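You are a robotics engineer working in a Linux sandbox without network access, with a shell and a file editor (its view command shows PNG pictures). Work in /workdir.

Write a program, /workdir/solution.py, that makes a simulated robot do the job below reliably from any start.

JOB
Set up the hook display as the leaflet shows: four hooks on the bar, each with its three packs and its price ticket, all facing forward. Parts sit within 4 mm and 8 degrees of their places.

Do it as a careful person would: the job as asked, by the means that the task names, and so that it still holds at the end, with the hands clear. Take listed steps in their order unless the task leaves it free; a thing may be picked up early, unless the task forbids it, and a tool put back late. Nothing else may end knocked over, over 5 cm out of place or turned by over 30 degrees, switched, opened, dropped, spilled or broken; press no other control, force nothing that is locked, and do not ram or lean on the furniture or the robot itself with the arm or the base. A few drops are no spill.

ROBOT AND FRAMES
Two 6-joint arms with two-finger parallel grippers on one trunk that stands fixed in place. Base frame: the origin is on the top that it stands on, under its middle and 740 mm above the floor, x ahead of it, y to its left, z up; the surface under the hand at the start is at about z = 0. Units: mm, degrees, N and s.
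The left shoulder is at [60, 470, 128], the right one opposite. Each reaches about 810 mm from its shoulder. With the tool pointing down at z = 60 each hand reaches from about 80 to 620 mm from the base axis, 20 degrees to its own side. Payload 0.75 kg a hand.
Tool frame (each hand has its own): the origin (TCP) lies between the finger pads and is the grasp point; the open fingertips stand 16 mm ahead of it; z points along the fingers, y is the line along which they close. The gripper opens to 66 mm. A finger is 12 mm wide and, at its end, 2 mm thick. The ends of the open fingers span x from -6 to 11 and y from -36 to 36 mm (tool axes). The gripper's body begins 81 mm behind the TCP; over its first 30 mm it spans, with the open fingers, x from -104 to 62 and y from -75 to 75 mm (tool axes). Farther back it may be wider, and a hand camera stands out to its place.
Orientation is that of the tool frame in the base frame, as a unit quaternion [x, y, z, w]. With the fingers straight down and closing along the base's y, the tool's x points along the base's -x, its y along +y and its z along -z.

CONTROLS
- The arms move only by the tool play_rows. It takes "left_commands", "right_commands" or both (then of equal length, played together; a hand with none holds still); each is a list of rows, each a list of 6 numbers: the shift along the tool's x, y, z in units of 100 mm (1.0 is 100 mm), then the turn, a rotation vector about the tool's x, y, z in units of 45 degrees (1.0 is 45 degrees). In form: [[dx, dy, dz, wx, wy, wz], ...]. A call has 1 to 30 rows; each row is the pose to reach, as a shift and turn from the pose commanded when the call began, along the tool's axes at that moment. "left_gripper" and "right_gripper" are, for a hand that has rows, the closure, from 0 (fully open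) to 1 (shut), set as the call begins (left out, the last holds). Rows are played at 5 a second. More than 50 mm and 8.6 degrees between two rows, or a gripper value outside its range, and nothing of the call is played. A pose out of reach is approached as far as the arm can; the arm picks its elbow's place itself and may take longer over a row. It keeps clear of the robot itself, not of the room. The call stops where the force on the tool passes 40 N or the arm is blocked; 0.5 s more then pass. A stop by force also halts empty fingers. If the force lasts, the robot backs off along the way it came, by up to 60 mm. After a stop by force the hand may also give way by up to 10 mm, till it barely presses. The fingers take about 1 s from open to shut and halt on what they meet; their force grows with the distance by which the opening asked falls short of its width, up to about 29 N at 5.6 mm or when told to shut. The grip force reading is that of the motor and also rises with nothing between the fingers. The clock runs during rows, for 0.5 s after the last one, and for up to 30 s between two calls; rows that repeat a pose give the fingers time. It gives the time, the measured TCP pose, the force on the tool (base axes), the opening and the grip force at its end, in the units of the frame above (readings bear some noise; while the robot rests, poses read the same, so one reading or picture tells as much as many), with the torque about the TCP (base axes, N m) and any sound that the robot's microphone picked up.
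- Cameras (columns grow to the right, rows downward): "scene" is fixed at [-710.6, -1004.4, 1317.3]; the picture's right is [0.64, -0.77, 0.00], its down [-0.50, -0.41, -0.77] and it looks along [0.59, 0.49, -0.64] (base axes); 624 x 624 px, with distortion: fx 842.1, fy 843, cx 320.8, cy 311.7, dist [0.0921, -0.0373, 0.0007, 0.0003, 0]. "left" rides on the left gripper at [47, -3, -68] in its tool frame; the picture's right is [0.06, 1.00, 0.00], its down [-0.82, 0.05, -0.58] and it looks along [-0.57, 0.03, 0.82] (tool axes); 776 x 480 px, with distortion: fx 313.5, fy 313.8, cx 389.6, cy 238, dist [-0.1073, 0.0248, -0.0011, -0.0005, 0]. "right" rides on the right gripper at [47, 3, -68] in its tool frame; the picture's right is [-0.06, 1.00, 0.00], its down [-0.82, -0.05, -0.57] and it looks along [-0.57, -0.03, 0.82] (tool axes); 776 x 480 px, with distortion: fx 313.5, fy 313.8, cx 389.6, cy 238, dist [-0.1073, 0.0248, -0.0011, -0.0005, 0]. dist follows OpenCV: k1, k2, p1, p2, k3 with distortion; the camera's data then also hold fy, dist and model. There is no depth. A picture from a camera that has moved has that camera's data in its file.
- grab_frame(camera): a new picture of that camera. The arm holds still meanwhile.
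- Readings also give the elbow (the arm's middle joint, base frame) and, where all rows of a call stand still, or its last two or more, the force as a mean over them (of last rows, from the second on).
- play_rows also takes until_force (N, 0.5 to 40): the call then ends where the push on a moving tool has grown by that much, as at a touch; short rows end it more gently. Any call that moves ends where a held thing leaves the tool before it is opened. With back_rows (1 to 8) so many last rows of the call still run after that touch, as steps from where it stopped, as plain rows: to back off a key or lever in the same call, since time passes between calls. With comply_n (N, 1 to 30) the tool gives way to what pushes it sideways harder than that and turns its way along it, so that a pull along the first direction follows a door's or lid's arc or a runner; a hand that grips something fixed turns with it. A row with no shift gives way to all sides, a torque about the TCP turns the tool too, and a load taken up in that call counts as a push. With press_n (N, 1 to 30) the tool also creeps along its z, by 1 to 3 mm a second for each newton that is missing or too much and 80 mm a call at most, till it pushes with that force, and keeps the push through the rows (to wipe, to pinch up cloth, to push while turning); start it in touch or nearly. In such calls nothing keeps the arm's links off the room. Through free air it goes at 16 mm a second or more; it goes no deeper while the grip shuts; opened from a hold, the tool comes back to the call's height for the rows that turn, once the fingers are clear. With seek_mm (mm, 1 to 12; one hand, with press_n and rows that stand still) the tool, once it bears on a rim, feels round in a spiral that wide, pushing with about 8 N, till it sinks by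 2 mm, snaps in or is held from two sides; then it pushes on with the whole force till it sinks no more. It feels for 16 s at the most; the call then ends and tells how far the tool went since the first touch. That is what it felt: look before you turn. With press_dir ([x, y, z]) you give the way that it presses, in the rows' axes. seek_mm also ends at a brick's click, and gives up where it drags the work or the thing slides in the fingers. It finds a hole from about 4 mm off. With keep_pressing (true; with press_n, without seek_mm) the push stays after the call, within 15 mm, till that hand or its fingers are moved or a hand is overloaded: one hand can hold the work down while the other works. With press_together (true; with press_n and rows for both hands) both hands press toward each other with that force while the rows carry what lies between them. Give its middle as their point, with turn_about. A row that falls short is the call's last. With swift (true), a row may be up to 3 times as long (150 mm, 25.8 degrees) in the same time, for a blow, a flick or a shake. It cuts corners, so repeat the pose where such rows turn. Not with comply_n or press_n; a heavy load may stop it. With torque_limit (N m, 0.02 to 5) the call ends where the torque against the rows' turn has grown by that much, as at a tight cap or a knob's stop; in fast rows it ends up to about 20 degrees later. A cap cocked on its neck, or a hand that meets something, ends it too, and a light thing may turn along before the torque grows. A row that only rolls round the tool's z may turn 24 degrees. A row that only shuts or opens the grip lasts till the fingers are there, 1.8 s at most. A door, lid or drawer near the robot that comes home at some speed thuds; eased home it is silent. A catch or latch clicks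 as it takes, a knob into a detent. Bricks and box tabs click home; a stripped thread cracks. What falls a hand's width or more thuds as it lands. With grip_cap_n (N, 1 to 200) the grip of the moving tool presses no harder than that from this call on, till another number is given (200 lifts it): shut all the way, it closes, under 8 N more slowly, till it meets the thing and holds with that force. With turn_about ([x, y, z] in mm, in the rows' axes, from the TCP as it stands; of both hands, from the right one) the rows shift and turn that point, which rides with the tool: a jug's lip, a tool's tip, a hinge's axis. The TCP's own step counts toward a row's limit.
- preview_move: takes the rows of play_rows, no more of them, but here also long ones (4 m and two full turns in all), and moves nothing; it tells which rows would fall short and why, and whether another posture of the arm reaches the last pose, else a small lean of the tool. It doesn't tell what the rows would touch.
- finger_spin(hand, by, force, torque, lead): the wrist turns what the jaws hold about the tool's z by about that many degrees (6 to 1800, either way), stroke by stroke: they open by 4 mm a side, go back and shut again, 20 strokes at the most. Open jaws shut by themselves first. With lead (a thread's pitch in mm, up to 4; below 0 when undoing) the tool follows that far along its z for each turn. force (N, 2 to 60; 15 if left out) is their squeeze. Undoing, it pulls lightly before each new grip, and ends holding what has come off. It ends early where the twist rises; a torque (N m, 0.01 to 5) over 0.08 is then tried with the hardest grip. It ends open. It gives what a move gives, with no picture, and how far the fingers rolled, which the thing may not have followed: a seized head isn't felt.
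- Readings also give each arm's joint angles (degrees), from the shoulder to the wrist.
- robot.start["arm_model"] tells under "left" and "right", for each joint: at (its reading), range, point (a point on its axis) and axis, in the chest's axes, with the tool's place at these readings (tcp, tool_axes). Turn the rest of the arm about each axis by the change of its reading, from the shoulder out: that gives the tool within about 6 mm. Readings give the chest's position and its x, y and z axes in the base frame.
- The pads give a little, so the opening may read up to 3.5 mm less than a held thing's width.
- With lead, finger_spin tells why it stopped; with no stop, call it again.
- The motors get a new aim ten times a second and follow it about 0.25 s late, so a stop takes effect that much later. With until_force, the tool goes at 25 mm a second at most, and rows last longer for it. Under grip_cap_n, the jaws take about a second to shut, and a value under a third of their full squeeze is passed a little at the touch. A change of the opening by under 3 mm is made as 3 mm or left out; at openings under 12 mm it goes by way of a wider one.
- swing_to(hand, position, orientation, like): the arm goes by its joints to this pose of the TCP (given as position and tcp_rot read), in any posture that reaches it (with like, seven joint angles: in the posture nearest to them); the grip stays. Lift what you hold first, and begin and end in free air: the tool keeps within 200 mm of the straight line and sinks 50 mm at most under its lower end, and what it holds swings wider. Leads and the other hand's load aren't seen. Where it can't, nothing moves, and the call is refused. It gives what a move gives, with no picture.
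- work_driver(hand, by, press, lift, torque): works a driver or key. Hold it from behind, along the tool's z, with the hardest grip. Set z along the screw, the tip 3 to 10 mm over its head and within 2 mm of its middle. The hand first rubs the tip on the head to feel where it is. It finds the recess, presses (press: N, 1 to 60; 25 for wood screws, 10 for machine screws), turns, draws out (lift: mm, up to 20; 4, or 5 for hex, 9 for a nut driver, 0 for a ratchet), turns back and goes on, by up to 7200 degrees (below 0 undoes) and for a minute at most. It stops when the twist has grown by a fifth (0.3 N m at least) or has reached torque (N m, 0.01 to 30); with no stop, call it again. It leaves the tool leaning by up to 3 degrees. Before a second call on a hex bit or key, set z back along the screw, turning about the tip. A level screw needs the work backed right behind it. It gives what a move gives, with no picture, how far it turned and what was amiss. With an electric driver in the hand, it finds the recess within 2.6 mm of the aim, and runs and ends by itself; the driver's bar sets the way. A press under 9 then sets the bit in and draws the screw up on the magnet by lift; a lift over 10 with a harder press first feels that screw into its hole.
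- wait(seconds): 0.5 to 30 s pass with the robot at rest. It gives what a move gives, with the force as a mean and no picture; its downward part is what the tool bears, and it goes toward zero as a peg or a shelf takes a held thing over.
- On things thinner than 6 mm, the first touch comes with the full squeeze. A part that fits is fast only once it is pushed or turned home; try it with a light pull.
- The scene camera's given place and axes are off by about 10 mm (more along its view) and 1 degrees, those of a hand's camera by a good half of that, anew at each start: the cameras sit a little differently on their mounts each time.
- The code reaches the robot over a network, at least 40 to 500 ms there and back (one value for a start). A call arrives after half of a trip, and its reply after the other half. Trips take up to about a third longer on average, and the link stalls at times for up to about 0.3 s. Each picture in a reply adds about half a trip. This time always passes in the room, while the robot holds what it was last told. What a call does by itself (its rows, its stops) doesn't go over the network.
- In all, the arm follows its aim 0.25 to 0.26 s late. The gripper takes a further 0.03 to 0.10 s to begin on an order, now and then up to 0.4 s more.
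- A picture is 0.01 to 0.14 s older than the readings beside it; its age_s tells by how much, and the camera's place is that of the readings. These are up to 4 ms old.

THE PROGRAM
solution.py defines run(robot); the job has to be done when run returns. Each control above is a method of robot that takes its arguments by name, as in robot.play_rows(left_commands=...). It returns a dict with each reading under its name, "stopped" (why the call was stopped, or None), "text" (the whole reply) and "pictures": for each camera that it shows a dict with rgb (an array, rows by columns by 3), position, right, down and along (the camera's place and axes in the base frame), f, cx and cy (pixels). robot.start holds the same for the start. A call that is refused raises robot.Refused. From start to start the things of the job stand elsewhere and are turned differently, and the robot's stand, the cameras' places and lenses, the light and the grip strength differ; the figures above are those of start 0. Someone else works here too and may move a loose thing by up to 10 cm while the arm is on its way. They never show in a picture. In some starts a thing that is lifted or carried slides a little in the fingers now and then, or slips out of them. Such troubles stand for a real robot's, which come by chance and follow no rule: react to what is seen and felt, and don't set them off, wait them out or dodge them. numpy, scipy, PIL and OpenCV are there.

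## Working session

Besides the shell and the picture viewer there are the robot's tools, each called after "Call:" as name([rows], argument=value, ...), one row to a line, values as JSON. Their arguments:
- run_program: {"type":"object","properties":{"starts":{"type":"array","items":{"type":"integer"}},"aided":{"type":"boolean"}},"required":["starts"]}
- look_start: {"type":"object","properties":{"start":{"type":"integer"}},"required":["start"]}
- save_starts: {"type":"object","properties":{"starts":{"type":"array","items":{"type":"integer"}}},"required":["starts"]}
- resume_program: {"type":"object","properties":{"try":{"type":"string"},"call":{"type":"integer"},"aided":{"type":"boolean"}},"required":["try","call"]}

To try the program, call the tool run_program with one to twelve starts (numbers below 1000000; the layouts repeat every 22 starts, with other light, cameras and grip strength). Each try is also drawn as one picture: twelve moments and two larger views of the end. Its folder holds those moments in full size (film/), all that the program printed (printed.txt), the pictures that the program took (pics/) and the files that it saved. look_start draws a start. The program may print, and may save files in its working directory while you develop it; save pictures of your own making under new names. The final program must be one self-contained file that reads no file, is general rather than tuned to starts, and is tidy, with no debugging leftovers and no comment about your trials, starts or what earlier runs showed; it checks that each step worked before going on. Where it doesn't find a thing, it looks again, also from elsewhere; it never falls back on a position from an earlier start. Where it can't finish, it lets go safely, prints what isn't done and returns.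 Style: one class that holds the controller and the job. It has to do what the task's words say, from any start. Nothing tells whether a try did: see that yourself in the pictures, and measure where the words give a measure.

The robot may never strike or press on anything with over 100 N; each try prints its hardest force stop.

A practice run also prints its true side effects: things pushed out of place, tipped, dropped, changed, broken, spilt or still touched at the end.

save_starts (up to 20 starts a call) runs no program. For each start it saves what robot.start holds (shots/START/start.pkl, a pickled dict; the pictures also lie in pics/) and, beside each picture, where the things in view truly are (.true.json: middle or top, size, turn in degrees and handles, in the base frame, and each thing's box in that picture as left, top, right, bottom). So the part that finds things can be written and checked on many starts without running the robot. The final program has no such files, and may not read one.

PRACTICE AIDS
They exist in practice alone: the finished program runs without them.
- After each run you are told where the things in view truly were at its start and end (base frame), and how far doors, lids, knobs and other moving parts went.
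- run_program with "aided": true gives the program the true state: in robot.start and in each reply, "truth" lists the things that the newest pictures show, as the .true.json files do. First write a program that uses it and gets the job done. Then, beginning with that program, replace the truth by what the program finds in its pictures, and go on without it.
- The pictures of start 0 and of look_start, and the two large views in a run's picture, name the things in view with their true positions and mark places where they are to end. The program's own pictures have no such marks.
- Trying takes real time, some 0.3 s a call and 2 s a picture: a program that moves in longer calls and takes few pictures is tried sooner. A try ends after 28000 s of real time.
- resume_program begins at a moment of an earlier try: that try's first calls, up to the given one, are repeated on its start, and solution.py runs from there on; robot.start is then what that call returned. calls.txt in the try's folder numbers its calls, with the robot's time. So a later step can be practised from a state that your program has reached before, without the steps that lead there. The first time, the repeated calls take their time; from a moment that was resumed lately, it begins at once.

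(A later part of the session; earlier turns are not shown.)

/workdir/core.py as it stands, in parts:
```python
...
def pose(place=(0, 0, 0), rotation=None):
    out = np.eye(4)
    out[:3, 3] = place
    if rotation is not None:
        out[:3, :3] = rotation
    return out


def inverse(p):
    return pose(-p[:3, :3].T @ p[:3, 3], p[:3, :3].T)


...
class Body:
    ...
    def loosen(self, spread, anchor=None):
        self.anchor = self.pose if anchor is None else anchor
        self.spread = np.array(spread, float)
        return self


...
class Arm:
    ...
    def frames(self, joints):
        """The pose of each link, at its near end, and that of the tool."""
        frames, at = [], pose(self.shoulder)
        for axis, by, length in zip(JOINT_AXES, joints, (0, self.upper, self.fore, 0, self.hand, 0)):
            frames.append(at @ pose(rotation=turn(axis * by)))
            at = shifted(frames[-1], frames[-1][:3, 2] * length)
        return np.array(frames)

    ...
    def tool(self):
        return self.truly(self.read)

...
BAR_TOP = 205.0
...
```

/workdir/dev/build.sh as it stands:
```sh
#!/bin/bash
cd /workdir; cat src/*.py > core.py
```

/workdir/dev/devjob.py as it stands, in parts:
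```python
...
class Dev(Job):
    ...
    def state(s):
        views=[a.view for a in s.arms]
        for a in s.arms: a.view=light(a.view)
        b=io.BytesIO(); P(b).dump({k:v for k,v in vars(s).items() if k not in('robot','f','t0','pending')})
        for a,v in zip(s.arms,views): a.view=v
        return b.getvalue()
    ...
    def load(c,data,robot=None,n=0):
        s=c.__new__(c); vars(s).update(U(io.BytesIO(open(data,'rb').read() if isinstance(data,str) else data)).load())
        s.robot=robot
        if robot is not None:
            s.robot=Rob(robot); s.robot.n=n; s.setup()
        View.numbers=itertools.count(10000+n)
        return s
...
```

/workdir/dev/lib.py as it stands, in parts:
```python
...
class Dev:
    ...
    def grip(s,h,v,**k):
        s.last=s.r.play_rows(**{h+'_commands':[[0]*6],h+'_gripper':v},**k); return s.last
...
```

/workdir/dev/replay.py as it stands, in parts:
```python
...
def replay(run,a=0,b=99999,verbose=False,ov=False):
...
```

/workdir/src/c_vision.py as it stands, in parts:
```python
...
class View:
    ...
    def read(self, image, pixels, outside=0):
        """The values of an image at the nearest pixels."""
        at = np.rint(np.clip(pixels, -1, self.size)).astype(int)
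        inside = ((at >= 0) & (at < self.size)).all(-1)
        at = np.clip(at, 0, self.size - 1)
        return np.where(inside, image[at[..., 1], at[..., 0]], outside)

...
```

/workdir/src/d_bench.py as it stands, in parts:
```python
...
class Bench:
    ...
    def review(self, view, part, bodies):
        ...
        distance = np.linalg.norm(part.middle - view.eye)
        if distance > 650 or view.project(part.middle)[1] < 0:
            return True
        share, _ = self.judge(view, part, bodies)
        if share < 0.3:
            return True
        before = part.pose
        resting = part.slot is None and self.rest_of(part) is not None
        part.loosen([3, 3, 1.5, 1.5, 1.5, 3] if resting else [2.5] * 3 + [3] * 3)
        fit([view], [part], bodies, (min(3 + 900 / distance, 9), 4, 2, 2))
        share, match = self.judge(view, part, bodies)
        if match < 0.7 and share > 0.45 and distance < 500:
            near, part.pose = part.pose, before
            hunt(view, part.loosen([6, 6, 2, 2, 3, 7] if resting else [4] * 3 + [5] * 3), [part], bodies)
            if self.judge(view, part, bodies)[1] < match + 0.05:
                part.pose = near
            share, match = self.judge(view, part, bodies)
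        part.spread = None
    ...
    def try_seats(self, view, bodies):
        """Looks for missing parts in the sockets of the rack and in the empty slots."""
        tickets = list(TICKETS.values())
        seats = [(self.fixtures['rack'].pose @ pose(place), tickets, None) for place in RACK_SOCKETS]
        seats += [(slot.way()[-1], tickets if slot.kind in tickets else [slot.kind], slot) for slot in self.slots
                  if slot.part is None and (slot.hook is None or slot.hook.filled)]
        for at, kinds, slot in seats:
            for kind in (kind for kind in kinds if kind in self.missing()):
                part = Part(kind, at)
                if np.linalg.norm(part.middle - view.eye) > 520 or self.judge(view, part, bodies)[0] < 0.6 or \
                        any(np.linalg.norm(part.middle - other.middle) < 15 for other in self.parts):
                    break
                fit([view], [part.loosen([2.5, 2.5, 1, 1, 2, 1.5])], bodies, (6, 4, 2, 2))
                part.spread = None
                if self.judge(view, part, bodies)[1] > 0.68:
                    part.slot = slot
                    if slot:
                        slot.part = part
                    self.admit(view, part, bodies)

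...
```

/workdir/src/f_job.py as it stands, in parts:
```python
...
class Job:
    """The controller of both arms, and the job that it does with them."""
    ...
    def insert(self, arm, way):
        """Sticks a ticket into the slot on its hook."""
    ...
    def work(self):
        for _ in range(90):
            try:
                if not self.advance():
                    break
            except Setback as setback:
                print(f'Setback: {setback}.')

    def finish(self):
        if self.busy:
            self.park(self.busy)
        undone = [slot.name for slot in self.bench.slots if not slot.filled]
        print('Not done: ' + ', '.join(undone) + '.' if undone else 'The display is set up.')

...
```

```bash
cd /workdir && cat src/f_job.py
```

```text
# ------------------------------------------------------------------------------------------ job

class Setback(Exception):
    """A step did not work out; the job goes on from what is seen then."""


class Job:
    """The controller of both arms, and the job that it does with them."""

    def __init__(self, robot):
        self.robot = robot
        self.dice = np.random.default_rng(0)
        self.arms = [Arm(name, robot.start) for name in ('left', 'right')]
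        self.bench = None
        self.busy = None  # the arm that is away from its parking place
        self.searches = 0

    # ---------------------------------------------------------------------------------- motion

    def play(self, arm, poses, **options):
        """Commands some poses, one a row."""
        for k in range(0, len(poses), 20):
            batch = poses[k:k + 20]
            rows = [[*p[:3, 3] / 100, *turn_of(p) / 45] for p in inverse(arm.aim) @ batch]
            reply = self.robot.play_rows(**{arm.name + '_commands': rows}, **options)
            arm.aim = batch[-1]
            self.note(reply)
            if reply['stopped']:
                arm.lose_aim()
                self.check_load(arm)
                raise Setback(f'the {arm.name} arm stopped: {reply["stopped"]}')
        self.check_load(arm)
        return reply

    def note(self, reply):
        for arm in self.arms:
            arm.note(reply)
            if arm.load:
                arm.load.pose = arm.tool @ inverse(arm.grip.tool)

    def check_load(self, arm):
        if arm.load and arm.width < arm.grip.least:
            part, arm.load = arm.load, None
            self.bench.forget(part)
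            raise Setback(f'a {part.kind} slipped out of the {arm.name} hand')

    def follow(self, arm, path, touching=False):
        """Leads the joints through some angles, making up for their sag and friction."""
        ways, turned, poses = np.zeros(6), arm.angles, [arm.aim]
        for joints in path:
            ways = np.where(abs(joints - turned) > 0.08, np.sign(joints - turned), ways)
            turned = np.where((joints - turned) * ways > 0, joints, turned)
            last, goal = poses[-1], arm.command(joints, ways)
            step = difference(goal, last)
            count = int(max(np.linalg.norm(step[:3]) / 48, np.linalg.norm(step[3:]) / 8.4)) + 1
            poses += [between(last, goal, (k + 1) / count) for k in range(count)]
        self.play(arm, poses[1:])
        if not touching:
            arm.learn_lag(ways)

    @staticmethod
    def eased(rows):
        """Shares of a move that takes so many rows at full speed, begun and ended gently."""
        steps = np.r_[0.4, np.ones(int(rows)), 0.4]
        return np.cumsum(steps) / steps.sum()

    def swing(self, arm, waypoints):
        """Goes from one set of joint angles to the next."""
        path, a = [], arm.angles
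        for b in waypoints:
            tools = [arm.frames(a + (b - a) * share)[5] for share in np.linspace(0, 1, 6)]
            steps = np.array([difference(p, q) for p, q in zip(tools, tools[1:])]).reshape(-1, 2, 3)
            path += [a + (b - a) * share for share in self.eased(5 * (np.linalg.norm(steps, axis=2) / [42, 7.8]).max())]
            a = b
        self.follow(arm, path)

    def travel(self, arm, goal):
        """Goes to some joint angles by a clear route, with the other arm out of the way."""
        if self.busy not in (arm, None):
            self.park(self.busy)
        self.busy = arm
        others = [body for other in self.arms if other is not arm for body in other.bodies()]
        waypoints = None if goal is None else route(arm, goal, Room(self.bench.things() + others), self.dice)
        if waypoints is None:
            raise Setback(f'the {arm.name} arm finds no clear route')
        self.swing(arm, waypoints)

    def park(self, arm):
        self.travel(arm, arm.parked)
        self.busy = None

    def glide(self, arm, tools, pace=14, touching=False):
        """Moves the tool along straight lines, by so many mm a row."""
        path, a = [], arm.read
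        for b in map(arm.reading_for, tools):
            rows = np.linalg.norm(difference(b, a) * [1, 1, 1, 3, 3, 3]) / pace
            path += [arm.joints(between(a, b, share)) for share in self.eased(rows)]
            a = b
        self.follow(arm, path, touching)

    def settle(self, arm, tool, within, point=(0, 0, 0), touching=False):
        """Brings a point of the tool to within some mm of its place. Every joint that is moved
        stops a little off its aim, so only those that matter are. Returns the miss."""
        weights = np.r_[np.ones(3) / within, np.ones(3) * 0.6]
        for attempt in range(6):
            miss = difference(tool, arm.tool, point)
            if np.linalg.norm(miss * weights) < 1 or attempt == 5:
                return miss[:3]
            levers = arm.levers(arm.angles)[0]
            levers[:3] += np.radians(np.cross(levers[3:].T, arm.read[:3, :3] @ point)).T
            levers *= weights[:, None]
            choices = []
            for used in list(itertools.product((0, 1), repeat=6))[1:]:
                step = np.linalg.solve((levers * used).T @ (levers * used) + np.eye(6) * 0.02,
                                       (levers * used).T @ (miss * weights))
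                choices.append((np.sum((levers @ step - miss * weights) ** 2) + np.sum((0.15 * levers * used) ** 2)
                                + 9 * np.sum((abs(step) < 0.09) * used), step))
            self.follow(arm, [arm.angles + min(choices, key=lambda choice: choice[0])[1]], touching)

    def set_fingers(self, arm, width, squeeze=200):
        self.play(arm, [arm.aim], grip_cap_n=squeeze, **{arm.name + '_gripper': 1 - width / 66})

    # --------------------------------------------------------------------------------- looking

    def photograph(self, arm):
        view = View(self.robot.grab_frame(camera=arm.name)['pictures'][arm.name])
        arm.read, arm.view = view.pose @ inverse(arm.stated_mount), view
        view.riders = [(shape, inverse(arm.mount) @ at) for shape, at in fingers(arm.width) + [(YOKE, np.eye(4))]]
        return view

    def look(self, arm):
        """Takes a picture and learns what it can from it."""
        view = self.photograph(arm)
        if arm.load:
            self.bench.find_in_hand(view, arm)
            view.riders.append((arm.load.shape, inverse(arm.grip.tool @ arm.mount)))
        view.pose = arm.tool @ arm.mount
        self.bench.study(view, arm)
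        if arm.load:
            arm.load.pose = arm.tool @ inverse(arm.grip.tool)
        return view

    def get_ready(self):
        """Measures each camera's place against its fingers, then finds the stand."""
        for arm in self.arms:
            self.swing(arm, [arm.parked])
            for tilt in (65, 75, 55):
                self.swing(arm, [arm.joints(pose((390, arm.side * 330, 340), pointing(0, tilt)))])
                view = self.photograph(arm)
                view.pose, view.riders = arm.stated_mount, []
                if hunt(view, view.loosen([6, 6, 6, 0.4, 0.4, 0.4]), [Body(*f) for f in fingers(arm.width)]) > 0.8:
                    arm.mount = view.pose
                    break
            self.swing(arm, [arm.parked])
        for (x, y, heading), arm in itertools.product(((190, 210, -40), (160, 90, -15), (250, 330, -65)), self.arms):
            self.swing(arm, [arm.joints(pose((x, arm.side * y, 330), pointing(arm.side * heading, 8)))])
            view = self.photograph(arm)
            view.pose = arm.tool @ arm.mount
            origin = Bench.find_stand(view, arm.tool[:3, 3])
            if origin is not None:
                self.bench, self.busy = Bench(origin, self.arms, self.dice), arm
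                self.bench.study(view, arm)
                return True
            self.swing(arm, [arm.parked])
        return False

    def vantage(self, arms, points, weights=None, tools=(), then=None):
        """The arm and the joint angles that give the best view of some points, for the least travel
        to there and on to where the arm is to go then."""
        bodies, options = self.bench.things(), []
        if weights is not None:
            points = self.dice.choice(points, 300, p=weights / weights.sum())
        for arm in arms:
            found = [tool for tool in tools if arm.slack(arm.joints(tool)) > 0]
            for target in self.dice.choice(points, 600):
                axes = pointing(self.dice.uniform(-180, 180), self.dice.uniform(-25, 30))
                ray = axes @ unit(np.array([self.dice.uniform(-0.7, -0.1), self.dice.uniform(-0.3, 0.3), 1]))
                tool = pose(target - ray * self.dice.uniform(230, 420) - axes @ arm.mount[:3, 3], axes)
                if HEADROOM + 25 < tool[2, 3] < 400 and len(found) < 50 and arm.slack(arm.joints(tool)) > 4:
                    found.append(tool)
            view = copy.copy(arm.view)
            for tool in found:
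                view.pose, joints = tool @ arm.mount, arm.joints(tool)
                gain = self.bench.coverage(view, points, bodies).mean()
                effort = travel_length(arm.angles, joints) + 700 * (self.busy not in (arm, None))
                if then is not None:
                    effort += 3 * travel_length(joints, then)
                options.append((gain / (1500 + effort), arm, tool))
        room = Room(bodies)
        for gain, arm, tool in sorted(options, key=lambda option: -option[0]):
            joints = arm.reach(tool)
            if gain > 0 and joints is not None:
                placed = arm.laden(joints)
                if lowest(placed[:3]) > HEADROOM and room.clear(placed, 18):
                    return arm, joints
        return None, None

    def survey(self):
        """Looks about till every part is found and has been seen well, or looking brings no more."""
        bench = self.bench
        for _ in range(30):
            unsure = [part for part in bench.loose() if part.unsure]
            weights = bench.unseen * bool(bench.missing())
            if not unsure and weights.sum() < 2:
                break
            points = np.vstack([bench.cells] + [part.surroundings() for part in unsure])
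            arm, joints = self.vantage(self.arms, points, np.r_[weights, [4] * (len(points) - len(weights))])
            if arm is None:
                break
            self.travel(arm, joints)
            view = self.look(arm)
            for part in unsure:
                part.looks += bench.coverage(view, part.middle[None], [])[0] + 0.15
            bench.unseen *= 0.95

    # -------------------------------------------------------------------------------- planning

    def way_up(self, part, bodies):
        """The poses by which a part comes free, from the last one back to where it is."""
        room, body = Room(bodies), lambda at: [(part.shape, at)]
        needed = min(room.clearance(body(part.pose), 5) - 1.5, 3) if part.pose[2, 3] > 0 else -9
        sideways = [turn(Z * (bearing(part.pose[:3, 0]) + a)) @ X * far
                    for far in (40, 80, 130) for a in (0, 180, 45, -45, 90, -90, 135, -135)]
        for steps in [[Z * 45]] + [[step + Z * 45, step + Z * 9, Z * 9] for step in sideways]:
            way = [shifted(part.pose, step) for step in steps] + [part.pose]
            if part.slot or all(room.clear(body(at), needed + 0.5 * min(at[2, 3] - part.pose[2, 3], 6))
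                                for at in stepped(way, 8)[:-1]):
                return way
        return [shifted(part.pose, Z * 45), part.pose]

    def source(self, part, bodies=None):
        bodies = self.bench.things(part) if bodies is None else bodies
        return Station(part.shape, self.way_up(part, bodies), bodies)

    def target(self, slot, part):
        return Station(part.shape, slot.way(), self.bench.things(part), slot)

    def pickups(self, part, bodies=None):
        """The ways to get hold of a part, as the beginnings of moves."""
        for arm in self.arms:
            if arm.load is part:
                return [Move(0, arm, part, arm.grip, ())]
        source = self.source(part, bodies)
        return [Move(grip.cost + 0.6 * (self.busy not in (arm, None)) + part.failures * self.dice.uniform(0.5, 1.5),
                     arm, part, grip, (source,)) for arm in self.arms for grip in part.kind.grips]

    def delivery(self, parts, slots):
        """The best move that takes one of the parts straight to one of the slots."""
        moves = []
        for part in parts:
            pickups = [move for move in self.pickups(part) if move.grip.cost < FIRM]
            for target in (self.target(slot, part) for slot in slots if slot.kind is part.kind):
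                moves += [move._replace(cost=move.cost + target.slot.failures, stations=move.stations + (target,))
                          for move in pickups]
        return cheapest(moves)

    def spots(self, part, rest, count):
        """Free places on the table, clear of the display, where a part could rest in a given way."""
        bench = self.bench
        bodies = bench.things(part) + [bench.display]
        room, spots = Room(bodies), []
        cells = bench.cells[(bench.cells[:, 0] > 70) & (bench.cells[:, 0] < bench.origin[0] - 60)
                            & (abs(bench.cells[:, 1]) < 420)]
        for cell in self.dice.choice(cells, 12 * count):
            at = pose(rotation=turn(Z * self.dice.uniform(-180, 180) * self.dice.choice([0.2, 1]))) @ rest
            at = shifted(at, (cell - apply(at, part.shape.middle)) * [1, 1, 0])
            if len(spots) < count and room.clear([(part.shape, shifted(at, Z * 50))], 48) and \
                    all(body is None for _, body in room.gaps([(part.shape, at)], 30)):
                spots.append(Station(part.shape, [shifted(at, Z * 40), at], bodies))
        return spots

    def relay(self, part, bodies=None):
        """The best move that puts a part down elsewhere, if possible where it can be taken to a slot."""
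        bench, kind = self.bench, part.kind
        goals = []
        for slot in [slot for slot in bench.slots if slot.kind is kind and not slot.filled][:4 if kind is HOOKS else 1]:
            target = Station(part.shape, slot.way(), [b for b in bench.things(part) if b in bench.fixed or b.slot])
            for arm in self.arms:
                goals += itertools.islice(feasible([Move(grip.cost, arm, part, grip, (target,))
                                                    for grip in kind.grips if grip.cost < FIRM]), 5)
        pickups = self.pickups(part, bodies)
        for rest in kind.rests[:1 if kind.name == 'ticket' else 3]:
            if kind.name == 'ticket':
                spots = [self.target(slot, part) for slot in bench.steps[-1] if slot.hook.part and not slot.part]
            else:
                spots = self.spots(part, rest, 70)
            suited = [move for move in pickups if (rest @ move.grip.tool)[2, 2] < -0.3
                      and lowest([(HAND, rest @ move.grip.tool)]) > 12]
            firsts = [move for arm in self.arms for move in itertools.islice(
                feasible([move for move in suited if move.arm is arm]), 8)]
            moves = []
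            for spot in spots:
                onward = min((goal.cost + spot.strain(goal.arm, goal.grip) for goal in goals), default=np.inf)
                far = np.linalg.norm((spot.way[-1] - part.pose)[:2, 3]) / 700
                aside = np.linalg.norm(spot.way[-1][:2, 3] - (bench.origin[0] - 230, 0)) / 150
                moves += [move._replace(cost=move.cost + far + min(onward, 6 + aside), stations=move.stations + (spot,))
                          for move in firsts]
            best, tried = None, set()
            for move in feasible(moves):
                spot = move.stations[-1]
                if spot not in tried:
                    tried.add(spot)
                    if any(feasible([goal._replace(stations=(spot,)) for goal in goals])):
                        return move
                    best = best or move
                    if len(tried) > 12:
                        break
            if best and kind.name != 'ticket':
                return best
        return None

    def unblock(self, part):
        """A move that clears away a neighbour which keeps the hand from a part."""
        bench = self.bench
        neighbours = sorted((p for p in bench.loose() if p is not part and p.kind.name != 'ticket'),
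                            key=lambda p: np.linalg.norm(p.middle - part.middle))[:4]
        for count in (1, 2, 3):
            for gone in itertools.combinations(neighbours, count):
                if cheapest(self.pickups(part, bench.things(part, *gone)), 1):
                    move = next(filter(None, map(self.relay, gone)), None)
                    if move:
                        return move
        return None

    def in_the_way(self, part):
        """Whether a loose part would hinder the display, or be out of reach once that is full."""
        bench = self.bench
        if part.kind.name == 'ticket':
            return False
        distance = gap(part.shape, part.pose, bench.display.shape, bench.display.pose, 150)
        if distance < 42 or distance >= 150 or bench.steps[0][0].filled:
            return distance < 42
        return not any(move.grip.cost < FIRM for move in feasible(self.pickups(part, bench.fixed + [bench.display])))

    def due(self):
        """The empty slots of the leaflet's first unfinished step. Tickets go in from the far end,
        so that one can be passed from hand to hand by way of an empty hook."""
        for step in self.bench.steps:
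            slots = [slot for slot in step if not slot.filled and slot.failures < 6
                     and (slot.hook is None or slot.hook.filled)]
            if slots and slots[0].kind.name == 'ticket':
                return [max(slots, key=lambda slot: abs(slot.hook.place[1] - self.bench.fixtures['rack'].pose[1, 3]))]
            if slots:
                return slots
        return []

    def next_move(self, slots):
        loose = self.bench.loose()
        held = [arm.load for arm in self.arms if arm.load]
        hindering = [part for part in loose if part not in held and part.failures < 6 and self.in_the_way(part)]
        if held:
            return (not hindering and self.delivery(held, slots)) or self.relay(held[0])
        wanted = [part for part in loose if any(slot.kind is part.kind for slot in slots)]
        wanted.sort(key=lambda part: part.failures)
        hindering.sort(key=lambda part: (part.failures, -part.middle[2]))
        for planner, parts in ((self.relay, hindering), (self.unblock, hindering),
                               (lambda parts: self.delivery(parts, slots), [wanted]),
                               (self.relay, wanted), (self.unblock, wanted)):
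            move = next(filter(None, map(planner, parts)), None)
            if move:
                return move
        return None

    # -------------------------------------------------------------------------------- handling

    def take(self, arm, part, grip):
        """Looks at a part from afar and from near, grips it and lifts it."""
        def way_in():
            if part not in self.bench.parts:
                raise Setback(f'a {part.kind} is not where it was')
            source = self.source(part)
            outside = source.access(arm, grip)[1]
            if outside is None:
                raise Setback(f'the hand no longer fits at a {part.kind}')
            return source.way, outside

        way, outside = way_in()
        tool = part.pose @ grip.tool
        above = [shifted(tool, Z * up - tool[:3, 2] * back) for back in (70, 100, 130, 160, 190) for up in (0, 40)]
        if abs(arm.width - 66) > 3:
            self.set_fingers(arm, 66)
        _, joints = self.vantage([arm], part.surroundings(), tools=above, then=arm.reach(outside))
        if joints is not None:
            self.travel(arm, joints)
            self.look(arm)
        if abs(arm.width - grip.opening) > 3:
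            self.set_fingers(arm, grip.opening)
        for _ in range(3):
            way, outside = way_in()
            self.travel(arm, arm.reach(outside))
            before = part.pose
            view = self.look(arm)
            way, outside = way_in()
            if part.seen == view.number and np.linalg.norm(difference(part.pose, before)) < 7:
                break
        else:
            self.bench.forget(part)
            raise Setback(f'a {part.kind} does not show clearly')
        tool = part.pose @ grip.tool
        self.glide(arm, [outside, tool] if np.linalg.norm(difference(outside, arm.tool)) > 4 else [tool])
        if np.linalg.norm(self.settle(arm, tool, 1.6)) < 5:
            self.set_fingers(arm, 0, part.kind.squeeze)
        if not grip.least < arm.width < grip.width + 2.5:
            self.set_fingers(arm, grip.opening)
            self.glide(arm, [outside])
            self.look(arm)
            raise Setback(f'the fingers missed a {part.kind}')
        off = inverse(arm.tool) @ tool
        arm.load, arm.grip = part, copy.copy(grip)
        arm.grip.tool = grip.tool @ inverse(pose(off[:3, 3] * [1, 0, 1], turn(turn_of(off) * Y)))
        if part.slot:
            part.slot.part, part.slot = None, None
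        self.glide(arm, [at @ arm.grip.tool for at in way[-2::-1]])
        self.look(arm)

    def put(self, arm, station):
        """Brings the load to a slot or a spot, lets go of it there and looks at it."""
        part, slot = arm.load, station.slot
        self.travel(arm, arm.reach(station.way[0] @ arm.grip.tool))
        for _ in range(4):
            self.look(arm)
            station = Station(part.shape, slot.way() if slot else station.way, self.bench.things(), slot)
            outside = station.access(arm, arm.grip)[1]
            if outside is None or not slot and not Room(self.bench.things()).clear([(part.shape, station.way[0])], 10):
                raise Setback(f'the {part.kind} cannot be put down as it is held')
            off = difference(station.way[0], part.pose, part.shape.middle)
            if np.linalg.norm(off) < 6:
                break
            self.glide(arm, [station.way[0] @ arm.grip.tool])
        fitting = {'hook': self.seat, 'pack': self.thread, 'ticket': self.insert}[part.kind.name]
        (fitting if slot else self.set_down)(arm, station.way)
        back = outside[:3, 3] - (station.way[-1] @ arm.grip.tool)[:3, 3]
        arm.load, part.slot, part.nearest = None, slot, np.inf
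        if slot:
            slot.part = part
        else:
            part.pose = pose(part.pose[:3, 3] * [1, 1, 0] + station.way[-1][:3, 3] * Z, station.way[-1][:3, :3])
        self.set_fingers(arm, arm.grip.opening, part.kind.squeeze)
        self.glide(arm, [shifted(arm.tool, back)])
        self.look(arm)

    def carry(self, arm, way, within, pace=10, touching=False):
        """Moves the load through some poses of its own. Returns by how much it misses the last."""
        tools = [at @ arm.grip.tool for at in way]
        self.glide(arm, tools, pace, touching)
        point = inverse(arm.grip.tool)[:3, 3]
        if within:
            return self.settle(arm, tools[-1], within, point, touching)
        return difference(tools[-1], arm.tool, point)[:3]

    def set_down(self, arm, way):
        self.carry(arm, [shifted(way[-1], Z * 6)], 2.5)
        self.carry(arm, [shifted(way[-1], Z * -1.5)], None, 4, True)

    def seat(self, arm, way):
        """Lowers a hook into its notch on the bar."""
        for _ in range(4):
            self.carry(arm, way[1:2], 1.0)
            self.look(arm)
            self.settle(arm, way[1] @ arm.grip.tool, 1.0, inverse(arm.grip.tool)[:3, 3])
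            if self.carry(arm, [shifted(way[2], Z * 8)], None, 5, True)[2] > -4:
                self.carry(arm, [shifted(way[2], Z * -1.5)], None, 4, True)
                self.look(arm)
                if arm.load.pose[2, 3] < way[2][2, 3] + 2.5:
                    return
        self.carry(arm, way[1::-1], None)
        raise Setback('a hook does not go onto the bar')

    def thread(self, arm, way):
        """Slides a pack along the prong to its place."""
        self.settle(arm, way[0] @ arm.grip.tool, 1.5, inverse(arm.grip.tool)[:3, 3])
        for stage in (way[1:3], way[3:4]):
            if np.linalg.norm(self.carry(arm, stage, None)) > 6:
                self.carry(arm, way[2::-1], None)
                raise Setback('a pack does not go onto the prong')
        self.look(arm)
        self.settle(arm, way[3] @ arm.grip.tool, 1.2, inverse(arm.grip.tool)[:3, 3])
        self.carry(arm, way[4:], None, 4, True)

    def insert(self, arm, way):
        """Sticks a ticket into the slot on its hook."""
        for _ in range(6):
            self.carry(arm, way[1:2], 0.8)
            self.look(arm)
            self.settle(arm, way[1] @ arm.grip.tool, 0.6, inverse(arm.grip.tool)[:3, 3])
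            if self.carry(arm, [shifted(way[2], Z * 8)], None, 2, True)[2] > -2.5:
                self.carry(arm, [shifted(way[2], Z * -1)], None, 3, True)
                return
        self.carry(arm, way[:1], None)
        raise Setback('a ticket does not go into its hook')

    # ------------------------------------------------------------------------------------ work

    def advance(self):
        """Makes one move toward the finished display. False once there is none left to make."""
        bench = self.bench
        if not any(arm.load for arm in self.arms):
            self.survey()
        slots = self.due()
        if not slots:
            return False
        move = self.next_move(slots)
        if move is None:
            for slot in slots:
                slot.failures += 1
            bench.unseen[:] = 1
            return True
        station = move.stations[-1]
        try:
            if not move.arm.load:
                self.take(move.arm, move.part, move.grip)
            self.put(move.arm, station)
        except Setback:
            (station.slot if move.arm.load and station.slot else move.part).failures += 1
            raise
        return True

    def work(self):
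        for _ in range(90):
            try:
                if not self.advance():
                    break
            except Setback as setback:
                print(f'Setback: {setback}.')

    def finish(self):
        if self.busy:
            self.park(self.busy)
        undone = [slot.name for slot in self.bench.slots if not slot.filled]
        print('Not done: ' + ', '.join(undone) + '.' if undone else 'The display is set up.')

    def run(self):
        if self.get_ready():
            self.work()
            self.finish()
        else:
            print('Not done: the stand is nowhere to be seen.')


def run(robot):
    Job(robot).run()
```

```bash
cd /workdir && cat dev/devjob.py dev/replay.py solution.py dev/par.sh; ls runs
```

```text
import sys,os; sys.path.insert(0,'/workdir/dev'); sys.path.insert(0,'/workdir')
os.environ['OPENBLAS_NUM_THREADS']='1'
import core
from core import *
from cal import draw, grid
import pickle,time,io,traceback
cv2.setNumThreads(1)
np.set_printoptions(suppress=True,linewidth=220,precision=1)
G={}
for k in [HOOKS,*PACKS.values(),*TICKETS.values()]:
    G['k'+str(k)]=k; G['s'+str(k)]=k.shape
for n,v in list(vars(core).items()):
    if isinstance(v,Shape): G.setdefault('g'+n,v)
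for n,(sh,*_) in FIXTURES.items(): G['f'+n]=sh
for n,sh in FINGERS.items(): G['F%d'%n]=sh
IDS={id(v):k for k,v in G.items()}
class P(pickle.Pickler):
    def persistent_id(s,o): return IDS.get(id(o))
class U(pickle.Unpickler):
    def persistent_load(s,k): return G[k]
def light(v):
    if v is None: return None
    v=copy.copy(v); v.rgb=v.smooth=v.paint=v.valid=None; v._ridges={}; return v
class Rob:
    """counts calls"""
    def __init__(s,r): s.r=r; s.start=r.start; s.n=0; s.last=r.start; s.t=0; s.truth=r.start.get('truth')
    def __getattr__(s,k):
        def f(**kw):
            rep=getattr(s.r,k)(**kw); s.n+=1; s.t=rep.get('t',s.t); s.last=rep
            if rep.get('truth'): s.truth=rep['truth']
            return rep
        return f
class Dev(Job):
    def __init__(s,robot):
        Job.__init__(s,Rob(robot)); s.setup()
    def setup(s):
        s.f=open('log.txt','a'); s.t0=time.time(); os.makedirs('ov',exist_ok=True); os.makedirs('st',exist_ok=True)
    def log(s,*a):
        print(f'[{s.robot.n} t{s.robot.t:.0f} r{time.time()-s.t0:.0f} c{time.process_time():.0f}]',*a,file=s.f,flush=True)
    def state(s):
        views=[a.view for a in s.arms]
        for a in s.arms: a.view=light(a.view)
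        b=io.BytesIO(); P(b).dump({k:v for k,v in vars(s).items() if k not in('robot','f','t0','pending')})
        for a,v in zip(s.arms,views): a.view=v
        return b.getvalue()
    def save(s,name): open(f'st/{name}.pkl','wb').write(s.state())
    @classmethod
    def load(c,data,robot=None,n=0):
        s=c.__new__(c); vars(s).update(U(io.BytesIO(open(data,'rb').read() if isinstance(data,str) else data)).load())
        s.robot=robot
        if robot is not None:
            s.robot=Rob(robot); s.robot.n=n; s.setup()
        View.numbers=itertools.count(10000+n)
        return s
    def photograph(s,arm):
        st=s.state()
        v=Job.photograph(s,arm); pic=dict(s.robot.last['pictures'][arm.name])
        pic['rgb']=cv2.imencode('.png',np.ascontiguousarray(pic['rgb']))[1]
        pickle.dump((arm.name,pic,st,s.robot.last.get('truth')),open(f'st/look{s.robot.n:04d}.pkl','wb'))
        return v
    def look(s,arm):
        before=list(s.bench.parts); g=arm.grip.tool if arm.load else None; t=time.process_time()
        v=Job.look(s,arm); B=s.bench
        msg=f'look {arm.name} {time.process_time()-t:.1f}s loc={int(v.located)} {difference(v.pose,v.anchor,v.pivot) if v.located else ""} unseen={B.unseen.sum():.0f}'
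        if arm.load: msg+=f' inhand={difference(inverse(arm.grip.tool),inverse(g),g[:3,3])} w={arm.width}'
        for p in B.parts:
            if p not in before: msg+=f'\n     + {p.kind} {p.middle} rest={B.rest_of(p)} yaw={bearing(p.pose[:3,0]):.0f}'
        for p in before:
            if p not in B.parts: msg+=f'\n     - {p.kind} {p.middle}'
        s.log(msg)
        bodies=B.things()[:4]+[p for p in B.parts if p is not arm.load]
        im=draw(v,bodies,gain=1.3)
        if arm.load:
            w=copy.copy(v); w.pose=arm.tool@arm.mount; w.riders=v.riders[:3]; im=draw(w,[arm.load],im=im)
        cv2.putText(im,str(s.robot.n),(8,24),0,.8,(0,255,255),2)
        cv2.imwrite(f'ov/{s.robot.n:04d}.jpg',im,[1,88])
        return v
    def settle(s,arm,tool,within,point=(0,0,0),touching=False):
        n=s.robot.n; m0=difference(tool,arm.tool,point)
        m=Job.settle(s,arm,tool,within,point,touching)
        s.log(f'  settle({within}) {m0} -> {difference(tool,arm.tool,point)} in {s.robot.n-n}'); return m
    def carry(s,arm,way,within,pace=10,touching=False):
        m=Job.carry(s,arm,way,within,pace,touching)
        s.log(f'  carry to {way[-1][:3,3]} miss {m} F={np.array(s.robot.last.get(arm.name+"_contact_force",0))}'); return m
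    def next_move(s,slots):
        t=time.process_time(); m=Job.next_move(s,slots)
        if m is None: s.log('NO MOVE for',[x.name for x in slots],'missing',list(map(str,s.bench.missing())))
        else:
            st=m.stations[-1]
            s.log(f'MOVE {m.arm.name} {m.part.kind} {m.part.middle} -> {st.slot.name if st.slot else st.way[-1][:3,3]} cost {m.cost:.1f} approach {m.grip.tool[:3,2].round(1)} closing {m.grip.tool[:3,1].round(1)} plan {time.process_time()-t:.1f}s')
        return m
    def take(s,arm,part,grip):
        Job.take(s,arm,part,grip); s.log('  took',part.kind,'w',arm.width); s.save(f'{s.robot.n:04d}')
    def put(s,arm,station):
        p=arm.load; Job.put(s,arm,station)
        s.log('  PUT',p.kind,p.middle,'err',difference(p.pose,p.slot.nominal if p.slot else station.way[-1],p.shape.middle),'seen',p.seen==arm.view.number,s.true_of(p))
    def true_of(s,p):
        T=s.robot.last.get('truth')
        if not T: return ''
        t=min(T,key=lambda t:np.linalg.norm(t['centre']-p.middle)); return f"| true {t['name']} {t['centre']} yaw {t['yaw']} tilt {t.get('tilt')}"
    def advance(s):
        s.save(f'{s.robot.n:04d}')
        try: return Job.advance(s)
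        except Setback as e:
            s.log('SETBACK',e); raise
    def get_ready(s):
        ok=Job.get_ready(s); s.log('ready',ok,s.bench and s.bench.origin,[difference(a.mount,a.stated_mount) for a in s.arms]); return ok
# replay.py run [from] [to] [-v] [-o]: runs the perception on saved looks in sequence
from devjob import *
import glob,json,re
def looks(run): return sorted(glob.glob(f'runs/{run}/st/look*.pkl'))
def getlook(f):
    name,pic,st,tr=pickle.load(open(f,'rb')); pic['rgb']=cv2.imdecode(pic['rgb'],1); return name,pic,st,tr
class Fake:
    n=0;t=0;last={}
    def grab_frame(s,camera): return {'pictures':{camera:s.pic}}
def truth0(run):
    s=int(run.split('start')[1])%22
    return pickle.load(open(f'shots/{s}/start.pkl','rb')),[t for t in json.load(open(f'shots/{s}/pics/000_scene.true.json'))]
def alltruth(run):
    T=[]
    for f in looks(run):
        for t in pickle.load(open(f,'rb'))[3] or []:
            if not any(np.linalg.norm(np.subtract(t['centre'],u['centre']))<3 for u in T): T.append(t)
    return T
NAMES={'scourer pack':'green pack','rim block pack':'blue pack','lint sheet pack':'red pack','display hook':'hook'}
def compare(B,T,all=False):
    g=[t for t in T if t['name']=='green price ticket']
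    off=np.array([g[0]['centre'][0]+23,g[0]['centre'][1]+413,0])-B.origin
    for p in B.parts:
        t=min(T,key=lambda t:np.linalg.norm(t['centre']-p.middle-off)); d=p.middle+off-t['centre']; y=wrap(bearing(p.pose[:3,0])-90-t['yaw'])
        if p.kind.colour=='yellow' and np.linalg.norm(d)>20: bad=p.unsure
        else: bad=np.linalg.norm(d[:2])>5 or abs(d[2])>6 or (abs(y)>5 and B.rest_of(p)==0) or p.unsure or B.rest_of(p)!=0
        if bad or all: print('  ',p.kind,p.middle,'rest',B.rest_of(p),'front %.1f near %.0f doubt %.2f'%(p.front,p.nearest,p.doubt_left),'|',t['name'],d,round(y),t.get('tilt'))
def replay(run,a=0,b=99999,verbose=False,ov=False):
    j=None; t0=time.process_time(); done=None;k=0
    for f in looks(run):
        n=int(f[-8:-4])
        if not a<=n<=b: continue
        name,pic,st,tr=getlook(f); s=Dev.load(st,None,n)
        if s.bench is None: last=(name,pic); continue
        if j is None:
            j=s; j.robot=Fake(); j.f=sys.stdout if verbose else open(os.devnull,'w'); j.t0=time.time()
            if a==0: j.bench=Bench(j.bench.origin,j.arms,j.dice)
        for x,y in zip(j.arms,s.arms): x.read,x.width=y.read,y.width
        j.robot.pic=pic; j.robot.n=n; j.robot.last={'pictures':{name:pic}}; k+=1
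        arm=j.arms[name=='right']
        if ov or verbose:
            j.photograph=lambda arm:Job.photograph(j,arm); os.chdir('tmp'); os.makedirs('ov',exist_ok=True); j.look(arm); os.chdir('..')
        else: j.photograph=lambda arm:Job.photograph(j,arm); Job.look(j,arm)
        if done is None and not j.bench.missing() and not any(p.unsure for p in j.bench.parts): done=k
    print(run,'looks',k,'done after',done,'cpu %.0f'%(time.process_time()-t0),'missing',list(map(str,j.bench.missing())))
    return j
if __name__=='__main__':
    A=[x for x in sys.argv[1:] if x[0]!='-']
    j=replay(A[0],*map(int,A[1:]),verbose='-v' in sys.argv)
    compare(j.bench,alltruth(A[0]),'-a' in sys.argv)
    print('  ',[(n,b.pose[:2,3]-j.bench.origin[:2],round(bearing(b.pose[:3,0]),1).item(),j.bench.leeway[n][:2]) for n,b in j.bench.fixtures.items()])
import sys; sys.path.insert(0,'/workdir/dev')
from devjob import *
class T(Dev):
    def work(s):
        s.survey(); s.save('surveyed')
        for p in s.bench.parts: s.log(p.kind,p.middle,round(bearing(p.pose[:3,0])),s.bench.rest_of(p),round(p.front,1),round(p.nearest),round(p.doubt_left,2))
        print('missing',list(map(str,s.bench.missing())),s.robot.n,s.robot.t)
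    def finish(s): pass
def run(robot): T(robot).run()
#!/bin/bash
# par.sh script args... : runs script once per arg, two at a time
s=$1; shift; printf '%s\n' "$@" | xargs -P2 -I{} sh -c "python $s {} > /workdir/tmp/par_\$(echo {} | tr ' /' '__').txt 2>&1"; for a in "$@"; do cat "/workdir/tmp/par_$(echo $a | tr ' /' '__').txt"; done
002_start1
004_start0
005_start0
006_start0
007_start0
007_start10
007_start4
008_start0
008_start10
008_start4
009_start0
009_start10
010_start0
010_start4
011_start0
011_start14
011_start16
011_start18
011_start19
011_start4
```

View /workdir/start0/pics/000_scene.png

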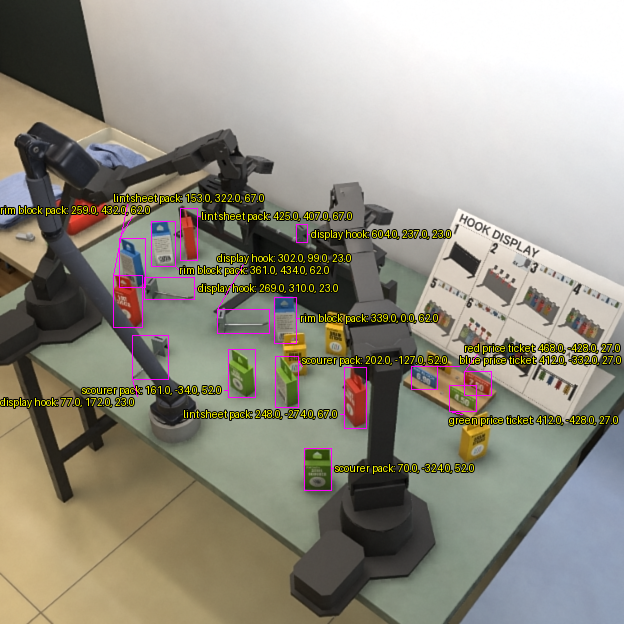

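```bash
cd /workdir && cat dev/cal.py | head -50; cat shots/0/pics/000_scene.true.json | head -c 2500; nproc; free -g
```

```text
import sys; sys.path.insert(0,'/workdir')
from core import *
import pickle
def draw(view,bodies,others=(),im=None,s=1,gain=1.0):
    if im is None:
        im=np.clip(255*(view.rgb[:,:,::-1]/255.)**(1/gain),0,255).astype(np.uint8)
        im=cv2.resize(im,None,fx=s,fy=s,interpolation=cv2.INTER_CUBIC)
    for b in bodies:
        idx,out=view.edges(b,list(bodies)+list(others),3)
        if not len(idx): continue
        _,px,n=view.trace(b,idx); off,st=view.search(px,n,2.)
        for p,o,t in zip(px,off,st):
            c=(0,255,0) if abs(o)<1.2 and t>.3 else (255,0,255)
            q=((p+.5)*s-.5)
            if s>1.5: cv2.circle(im,(int(round(q[0])),int(round(q[1]))),1,c,-1)
            else: im[int(round(q[1])):int(round(q[1]))+2,int(round(q[0])):int(round(q[0]))+1]=c
    return im
def grid(ims,cols):
    h=max(i.shape[0] for i in ims); w=max(i.shape[1] for i in ims)
    ims=[cv2.copyMakeBorder(i,0,h-i.shape[0],0,w-i.shape[1],cv2.BORDER_CONSTANT) for i in ims]
    while len(ims)%cols: ims.append(ims[0]*0)
    return np.vstack([np.hstack(ims[i:i+cols]) for i in range(0,len(ims),cols)])
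def tcp(st,h): return pose(st[h+'_position'],Rotation.from_quat(st[h+'_tcp_rot']).as_matrix())
def shapefit(make,P,free,sets,reaches,prior=3.):
    """make(P)->dict name->Shape. sets: list of (view,[ (name,Body) ],others). Joint GN on params, loose views and loose bodies."""
    P0=dict(P)
    for reach in reaches:
        S=make(P); dS=[]
        for k in free:
            Q=dict(P);Q[k]+=1e-3; S2=make(Q)
            dS.append({n:((S2[n].points-S[n].points)/1e-3 if S2[n].points.shape==S[n].points.shape else S[n].points*0) for n in S})
        loose=[]
        for v,bs,ot in sets:
            for n,b in bs: b.shape=S[n]
            for it in [v]+[b for n,b in bs]:
                if it.spread is not None and not any(it is l for l in loose): loose.append(it)
        slot={id(it):slice(len(free)+6*k,len(free)+6*k+6) for k,it in enumerate(loose)}
        N=len(free)+6*len(loose);H=np.zeros((N,N));g=np.zeros(N)
        for i,k in enumerate(free): H[i,i]=prior**-2; g[i]=(P0[k]-P[k])/prior**2
        for it in loose:
            k=slot[id(it)];H[k,k]=np.diag(it.spread**-2.);g[k]=difference(it.anchor,it.pose,it.pivot)/it.spread**2
        tot=[]
        for v,bs,ot in sets:
            for n,b in bs: b.shape=S[n]
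            for n,b in bs:
                idx,out=v.edges(b,[x for _,x in bs]+list(ot),2)
                if len(idx)<3: continue
                pts,px,nr=v.trace(b,idx);off,st=v.search(px,nr,reach);dep=v.project(pts)[1]
                w=st/(1+(off/(.4*reach))**2)**2/(.5*reach)**2; tot+=list(off[st>.5])
                sl=np.c_[nr,-((px-v.centre)*nr).sum(1)/v.f]@v.pose[:3,:3].T*(v.f/dep)[:,None]
{"time_s": 0.0, "things": [{"name": "display hook", "centre": [604.0, 237.0, 23.0], "size": [30.0, 117.0, 46.0], "yaw": -105.0, "tilt": 0, "foot_top_z": [0.0, 46.0], "box": [296, 224, 307, 242]}, {"name": "green price ticket", "centre": [412.0, -428.0, 27.0], "size": [62.0, 3.0, 46.0], "yaw": -90.0, "tilt": 0, "foot_top_z": [4.0, 50.0], "box": [449, 385, 476, 411]}, {"name": "scourer pack", "centre": [70.0, -324.0, 52.0], "size": [50.0, 26.0, 104.0], "yaw": -51.0, "tilt": 0, "foot_top_z": [0.0, 104.0], "box": [304, 448, 331, 490]}, {"name": "scourer pack", "centre": [161.0, -34.0, 52.0], "size": [50.0, 26.0, 104.0], "yaw": -92.0, "tilt": 0, "foot_top_z": [0.0, 104.0], "box": [228, 349, 255, 397]}, {"name": "scourer pack", "centre": [202.0, -127.0, 52.0], "size": [50.0, 26.0, 104.0], "yaw": 69.0, "tilt": 0, "foot_top_z": [0.0, 104.0], "box": [275, 356, 298, 407]}, {"name": "display hook", "centre": [269.0, 310.0, 23.0], "size": [30.0, 117.0, 46.0], "yaw": 23.0, "tilt": 0, "foot_top_z": [0.0, 46.0], "box": [144, 277, 194, 299]}, {"name": "blue price ticket", "centre": [412.0, -332.0, 27.0], "size": [62.0, 3.0, 46.0], "yaw": -90.0, "tilt": 0, "foot_top_z": [4.0, 50.0], "box": [411, 366, 437, 389]}, {"name": "rim block pack", "centre": [361.0, 434.0, 62.0], "size": [46.0, 26.0, 124.0], "yaw": 140.0, "tilt": 0, "foot_top_z": [0.0, 124.0], "box": [151, 221, 175, 266]}, {"name": "rim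 block pack", "centre": [339.0, 0.0, 62.0], "size": [46.0, 26.0, 124.0], "yaw": 133.0, "tilt": 0, "foot_top_z": [0.0, 124.0], "box": [274, 297, 296, 343]}, {"name": "rim block pack", "centre": [259.0, 432.0, 62.0], "size": [46.0, 26.0, 124.0], "yaw": 94.0, "tilt": 0, "foot_top_z": [0.0, 124.0], "box": [119, 238, 145, 287]}, {"name": "display hook", "centre": [77.0, 172.0, 23.0], "size": [30.0, 117.0, 46.0], "yaw": -74.0, "tilt": 0, "foot_top_z": [0.0, 46.0], "box": [132, 335, 168, 379]}, {"name": "red price ticket", "centre": [468.0, -428.0, 27.0], "size": [62.0, 3.0, 46.0], "yaw": -90.0, "tilt": 0, "foot_top_z": [4.0, 50.0], "box": [464, 371, 491, 395]}, {"name": "lint sheet pack", "centre": [248.0, -274.0, 67.0], "size": [44.0, 26.0, 134.0], "yaw": -112.0, "tilt": 0, "foot_top_z": [0.0, 134.0], "box": [344, 367, 366, 428]}, {"name": "lint sheet pack", "centre": [153.0, 322.0, 67.0], "size": [44.0, 26.0, 134.0], "yaw": -76.0, "tilt": 0, "foot_top_z": [0.0, 134.0], "box": [113, 275, 142, 327]}, {"name": "lint sheet pack", "centre": [425.0, 407.0, 67.0], "size": [44.0, 26.0, 134.0], "y2
               total        used        free      shared  buff/cache   available
Mem:               3           0           3           0           0           3
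Swap:              0           0           0
```

```bash
cd /workdir && python - <<'E'
import re
def sub(f,a,b):
    s=open(f).read(); assert s.count(a)==1,(f,a,s.count(a)); open(f,'w').write(s.replace(a,b))
sub('src/f_job.py',"for rest in kind.rests[:1 if kind.name == 'ticket' else 3]:","for rest in [pose(Z * BAR_TOP)] if kind.name == 'ticket' else kind.rests[:3]:")
sub('src/f_job.py',"        self.searches = 0\n","")
sub('src/d_bench.py',"        part.loosen([3, 3, 1.5, 1.5, 1.5, 3] if resting else [2.5] * 3 + [3] * 3)\n",
"        part.loosen([3, 3, 1.5, 1.5, 1.5, 3] if resting and part.kind.colour else [3] * 3 + [4] * 3)\n")
sub('src/d_bench.py',"""                    part.slot = slot
""","""                    part.slot, part.front = slot, 1.5
""")
E
cat > solution.py <<'E'
import sys; sys.path.insert(0,'/workdir/dev')
from devjob import *
def run(robot):
    j=Dev(robot)
    try: j.run()
    except Exception:
        j.log(traceback.format_exc()); print(traceback.format_exc()[-600:])
    print('calls',j.robot.n,'t',j.robot.t)
E
dev/build.sh
cat > dev/dry.py <<'E'
# dry.py run : planner dry run on a surveyed state (no pictures, perfect motion)
from devjob import *
import replay
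class Dry(Dev):
    def log(s,*a): print(f'[c{time.process_time():.0f}]',*a,flush=True)
    def save(s,n): pass
    def survey(s): pass
    def play(s,arm,poses,**o): return {}
    def follow(s,arm,path,touching=False):
        arm.read=arm.frames(path[-1])[5]; s.rows+=len(path)+5
        if arm.load: arm.load.pose=arm.tool@inverse(arm.grip.tool)
    def set_fingers(s,arm,w,squeeze=200): arm.width=w or s.cur.width; s.rows+=8
    def look(s,arm):
        for p in s.bench.parts: p.seen=arm.view.number
        s.nl+=1
        return arm.view
    def take(s,arm,part,grip): s.cur=grip; Job.take(s,arm,part,grip)
    put=Job.put; settle=Job.settle; carry=Job.carry
def dry(path):
    s=Dry.load(path); s.rows=0; s.nl=0
    for a in s.arms: a.view.valid=None
    s.work(); s.finish(); print(path,'rows',s.rows,'looks',s.nl)
if __name__=='__main__':
    run=sys.argv[1]
    if not os.path.exists(f'tmp/{run}.pkl'):
        j=replay.replay(run); del j.photograph; open(f'tmp/{run}.pkl','wb').write(j.state())
    dry(f'tmp/{run}.pkl')
E
time dev/par.sh dev/dry.py 011_start0 011_start4
```

```text
011_start0 looks 30 done after None cpu 51 missing ['blue ticket']
Traceback (most recent call last):
  File "/workdir/dev/dry.py", line 27, in <module>
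    dry(f'tmp/{run}.pkl')
    ~~~^^^^^^^^^^^^^^^^^^
  File "/workdir/dev/dry.py", line 22, in dry
    s.work(); s.finish(); print(path,'rows',s.rows,'looks',s.nl)
    ~~~~~~^^
  File "/workdir/core.py", line 2038, in work
    if not self.advance():
           ~~~~~~~~~~~~^^
  File "/workdir/dev/devjob.py", line 102, in advance
    s.save(f'{s.robot.n:04d}')
              ^^^^^^^^^
AttributeError: 'NoneType' object has no attribute 'n'
011_start4 looks 15 done after 12 cpu 49 missing []
Traceback (most recent call last):
  File "/workdir/dev/dry.py", line 27, in <module>
    dry(f'tmp/{run}.pkl')
    ~~~^^^^^^^^^^^^^^^^^^
  File "/workdir/dev/dry.py", line 22, in dry
    s.work(); s.finish(); print(path,'rows',s.rows,'looks',s.nl)
    ~~~~~~^^
  File "/workdir/core.py", line 2038, in work
    if not self.advance():
           ~~~~~~~~~~~~^^
  File "/workdir/dev/devjob.py", line 102, in advance
    s.save(f'{s.robot.n:04d}')
              ^^^^^^^^^
AttributeError: 'NoneType' object has no attribute 'n'
real	0m54.621s
user	1m35.765s
sys	0m5.196s
```

```bash
cd /workdir && sed -i 's/s=Dry.load(path); s.rows=0/s=Dry.load(path); s.robot=replay.Fake(); s.rows=0/' dev/dry.py && time timeout 560 dev/par.sh dev/dry.py 011_start0 011_start4 | cut -c1-190
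```

```text
real	9m20.011s
user	0m0.000s
sys	0m0.014s
```

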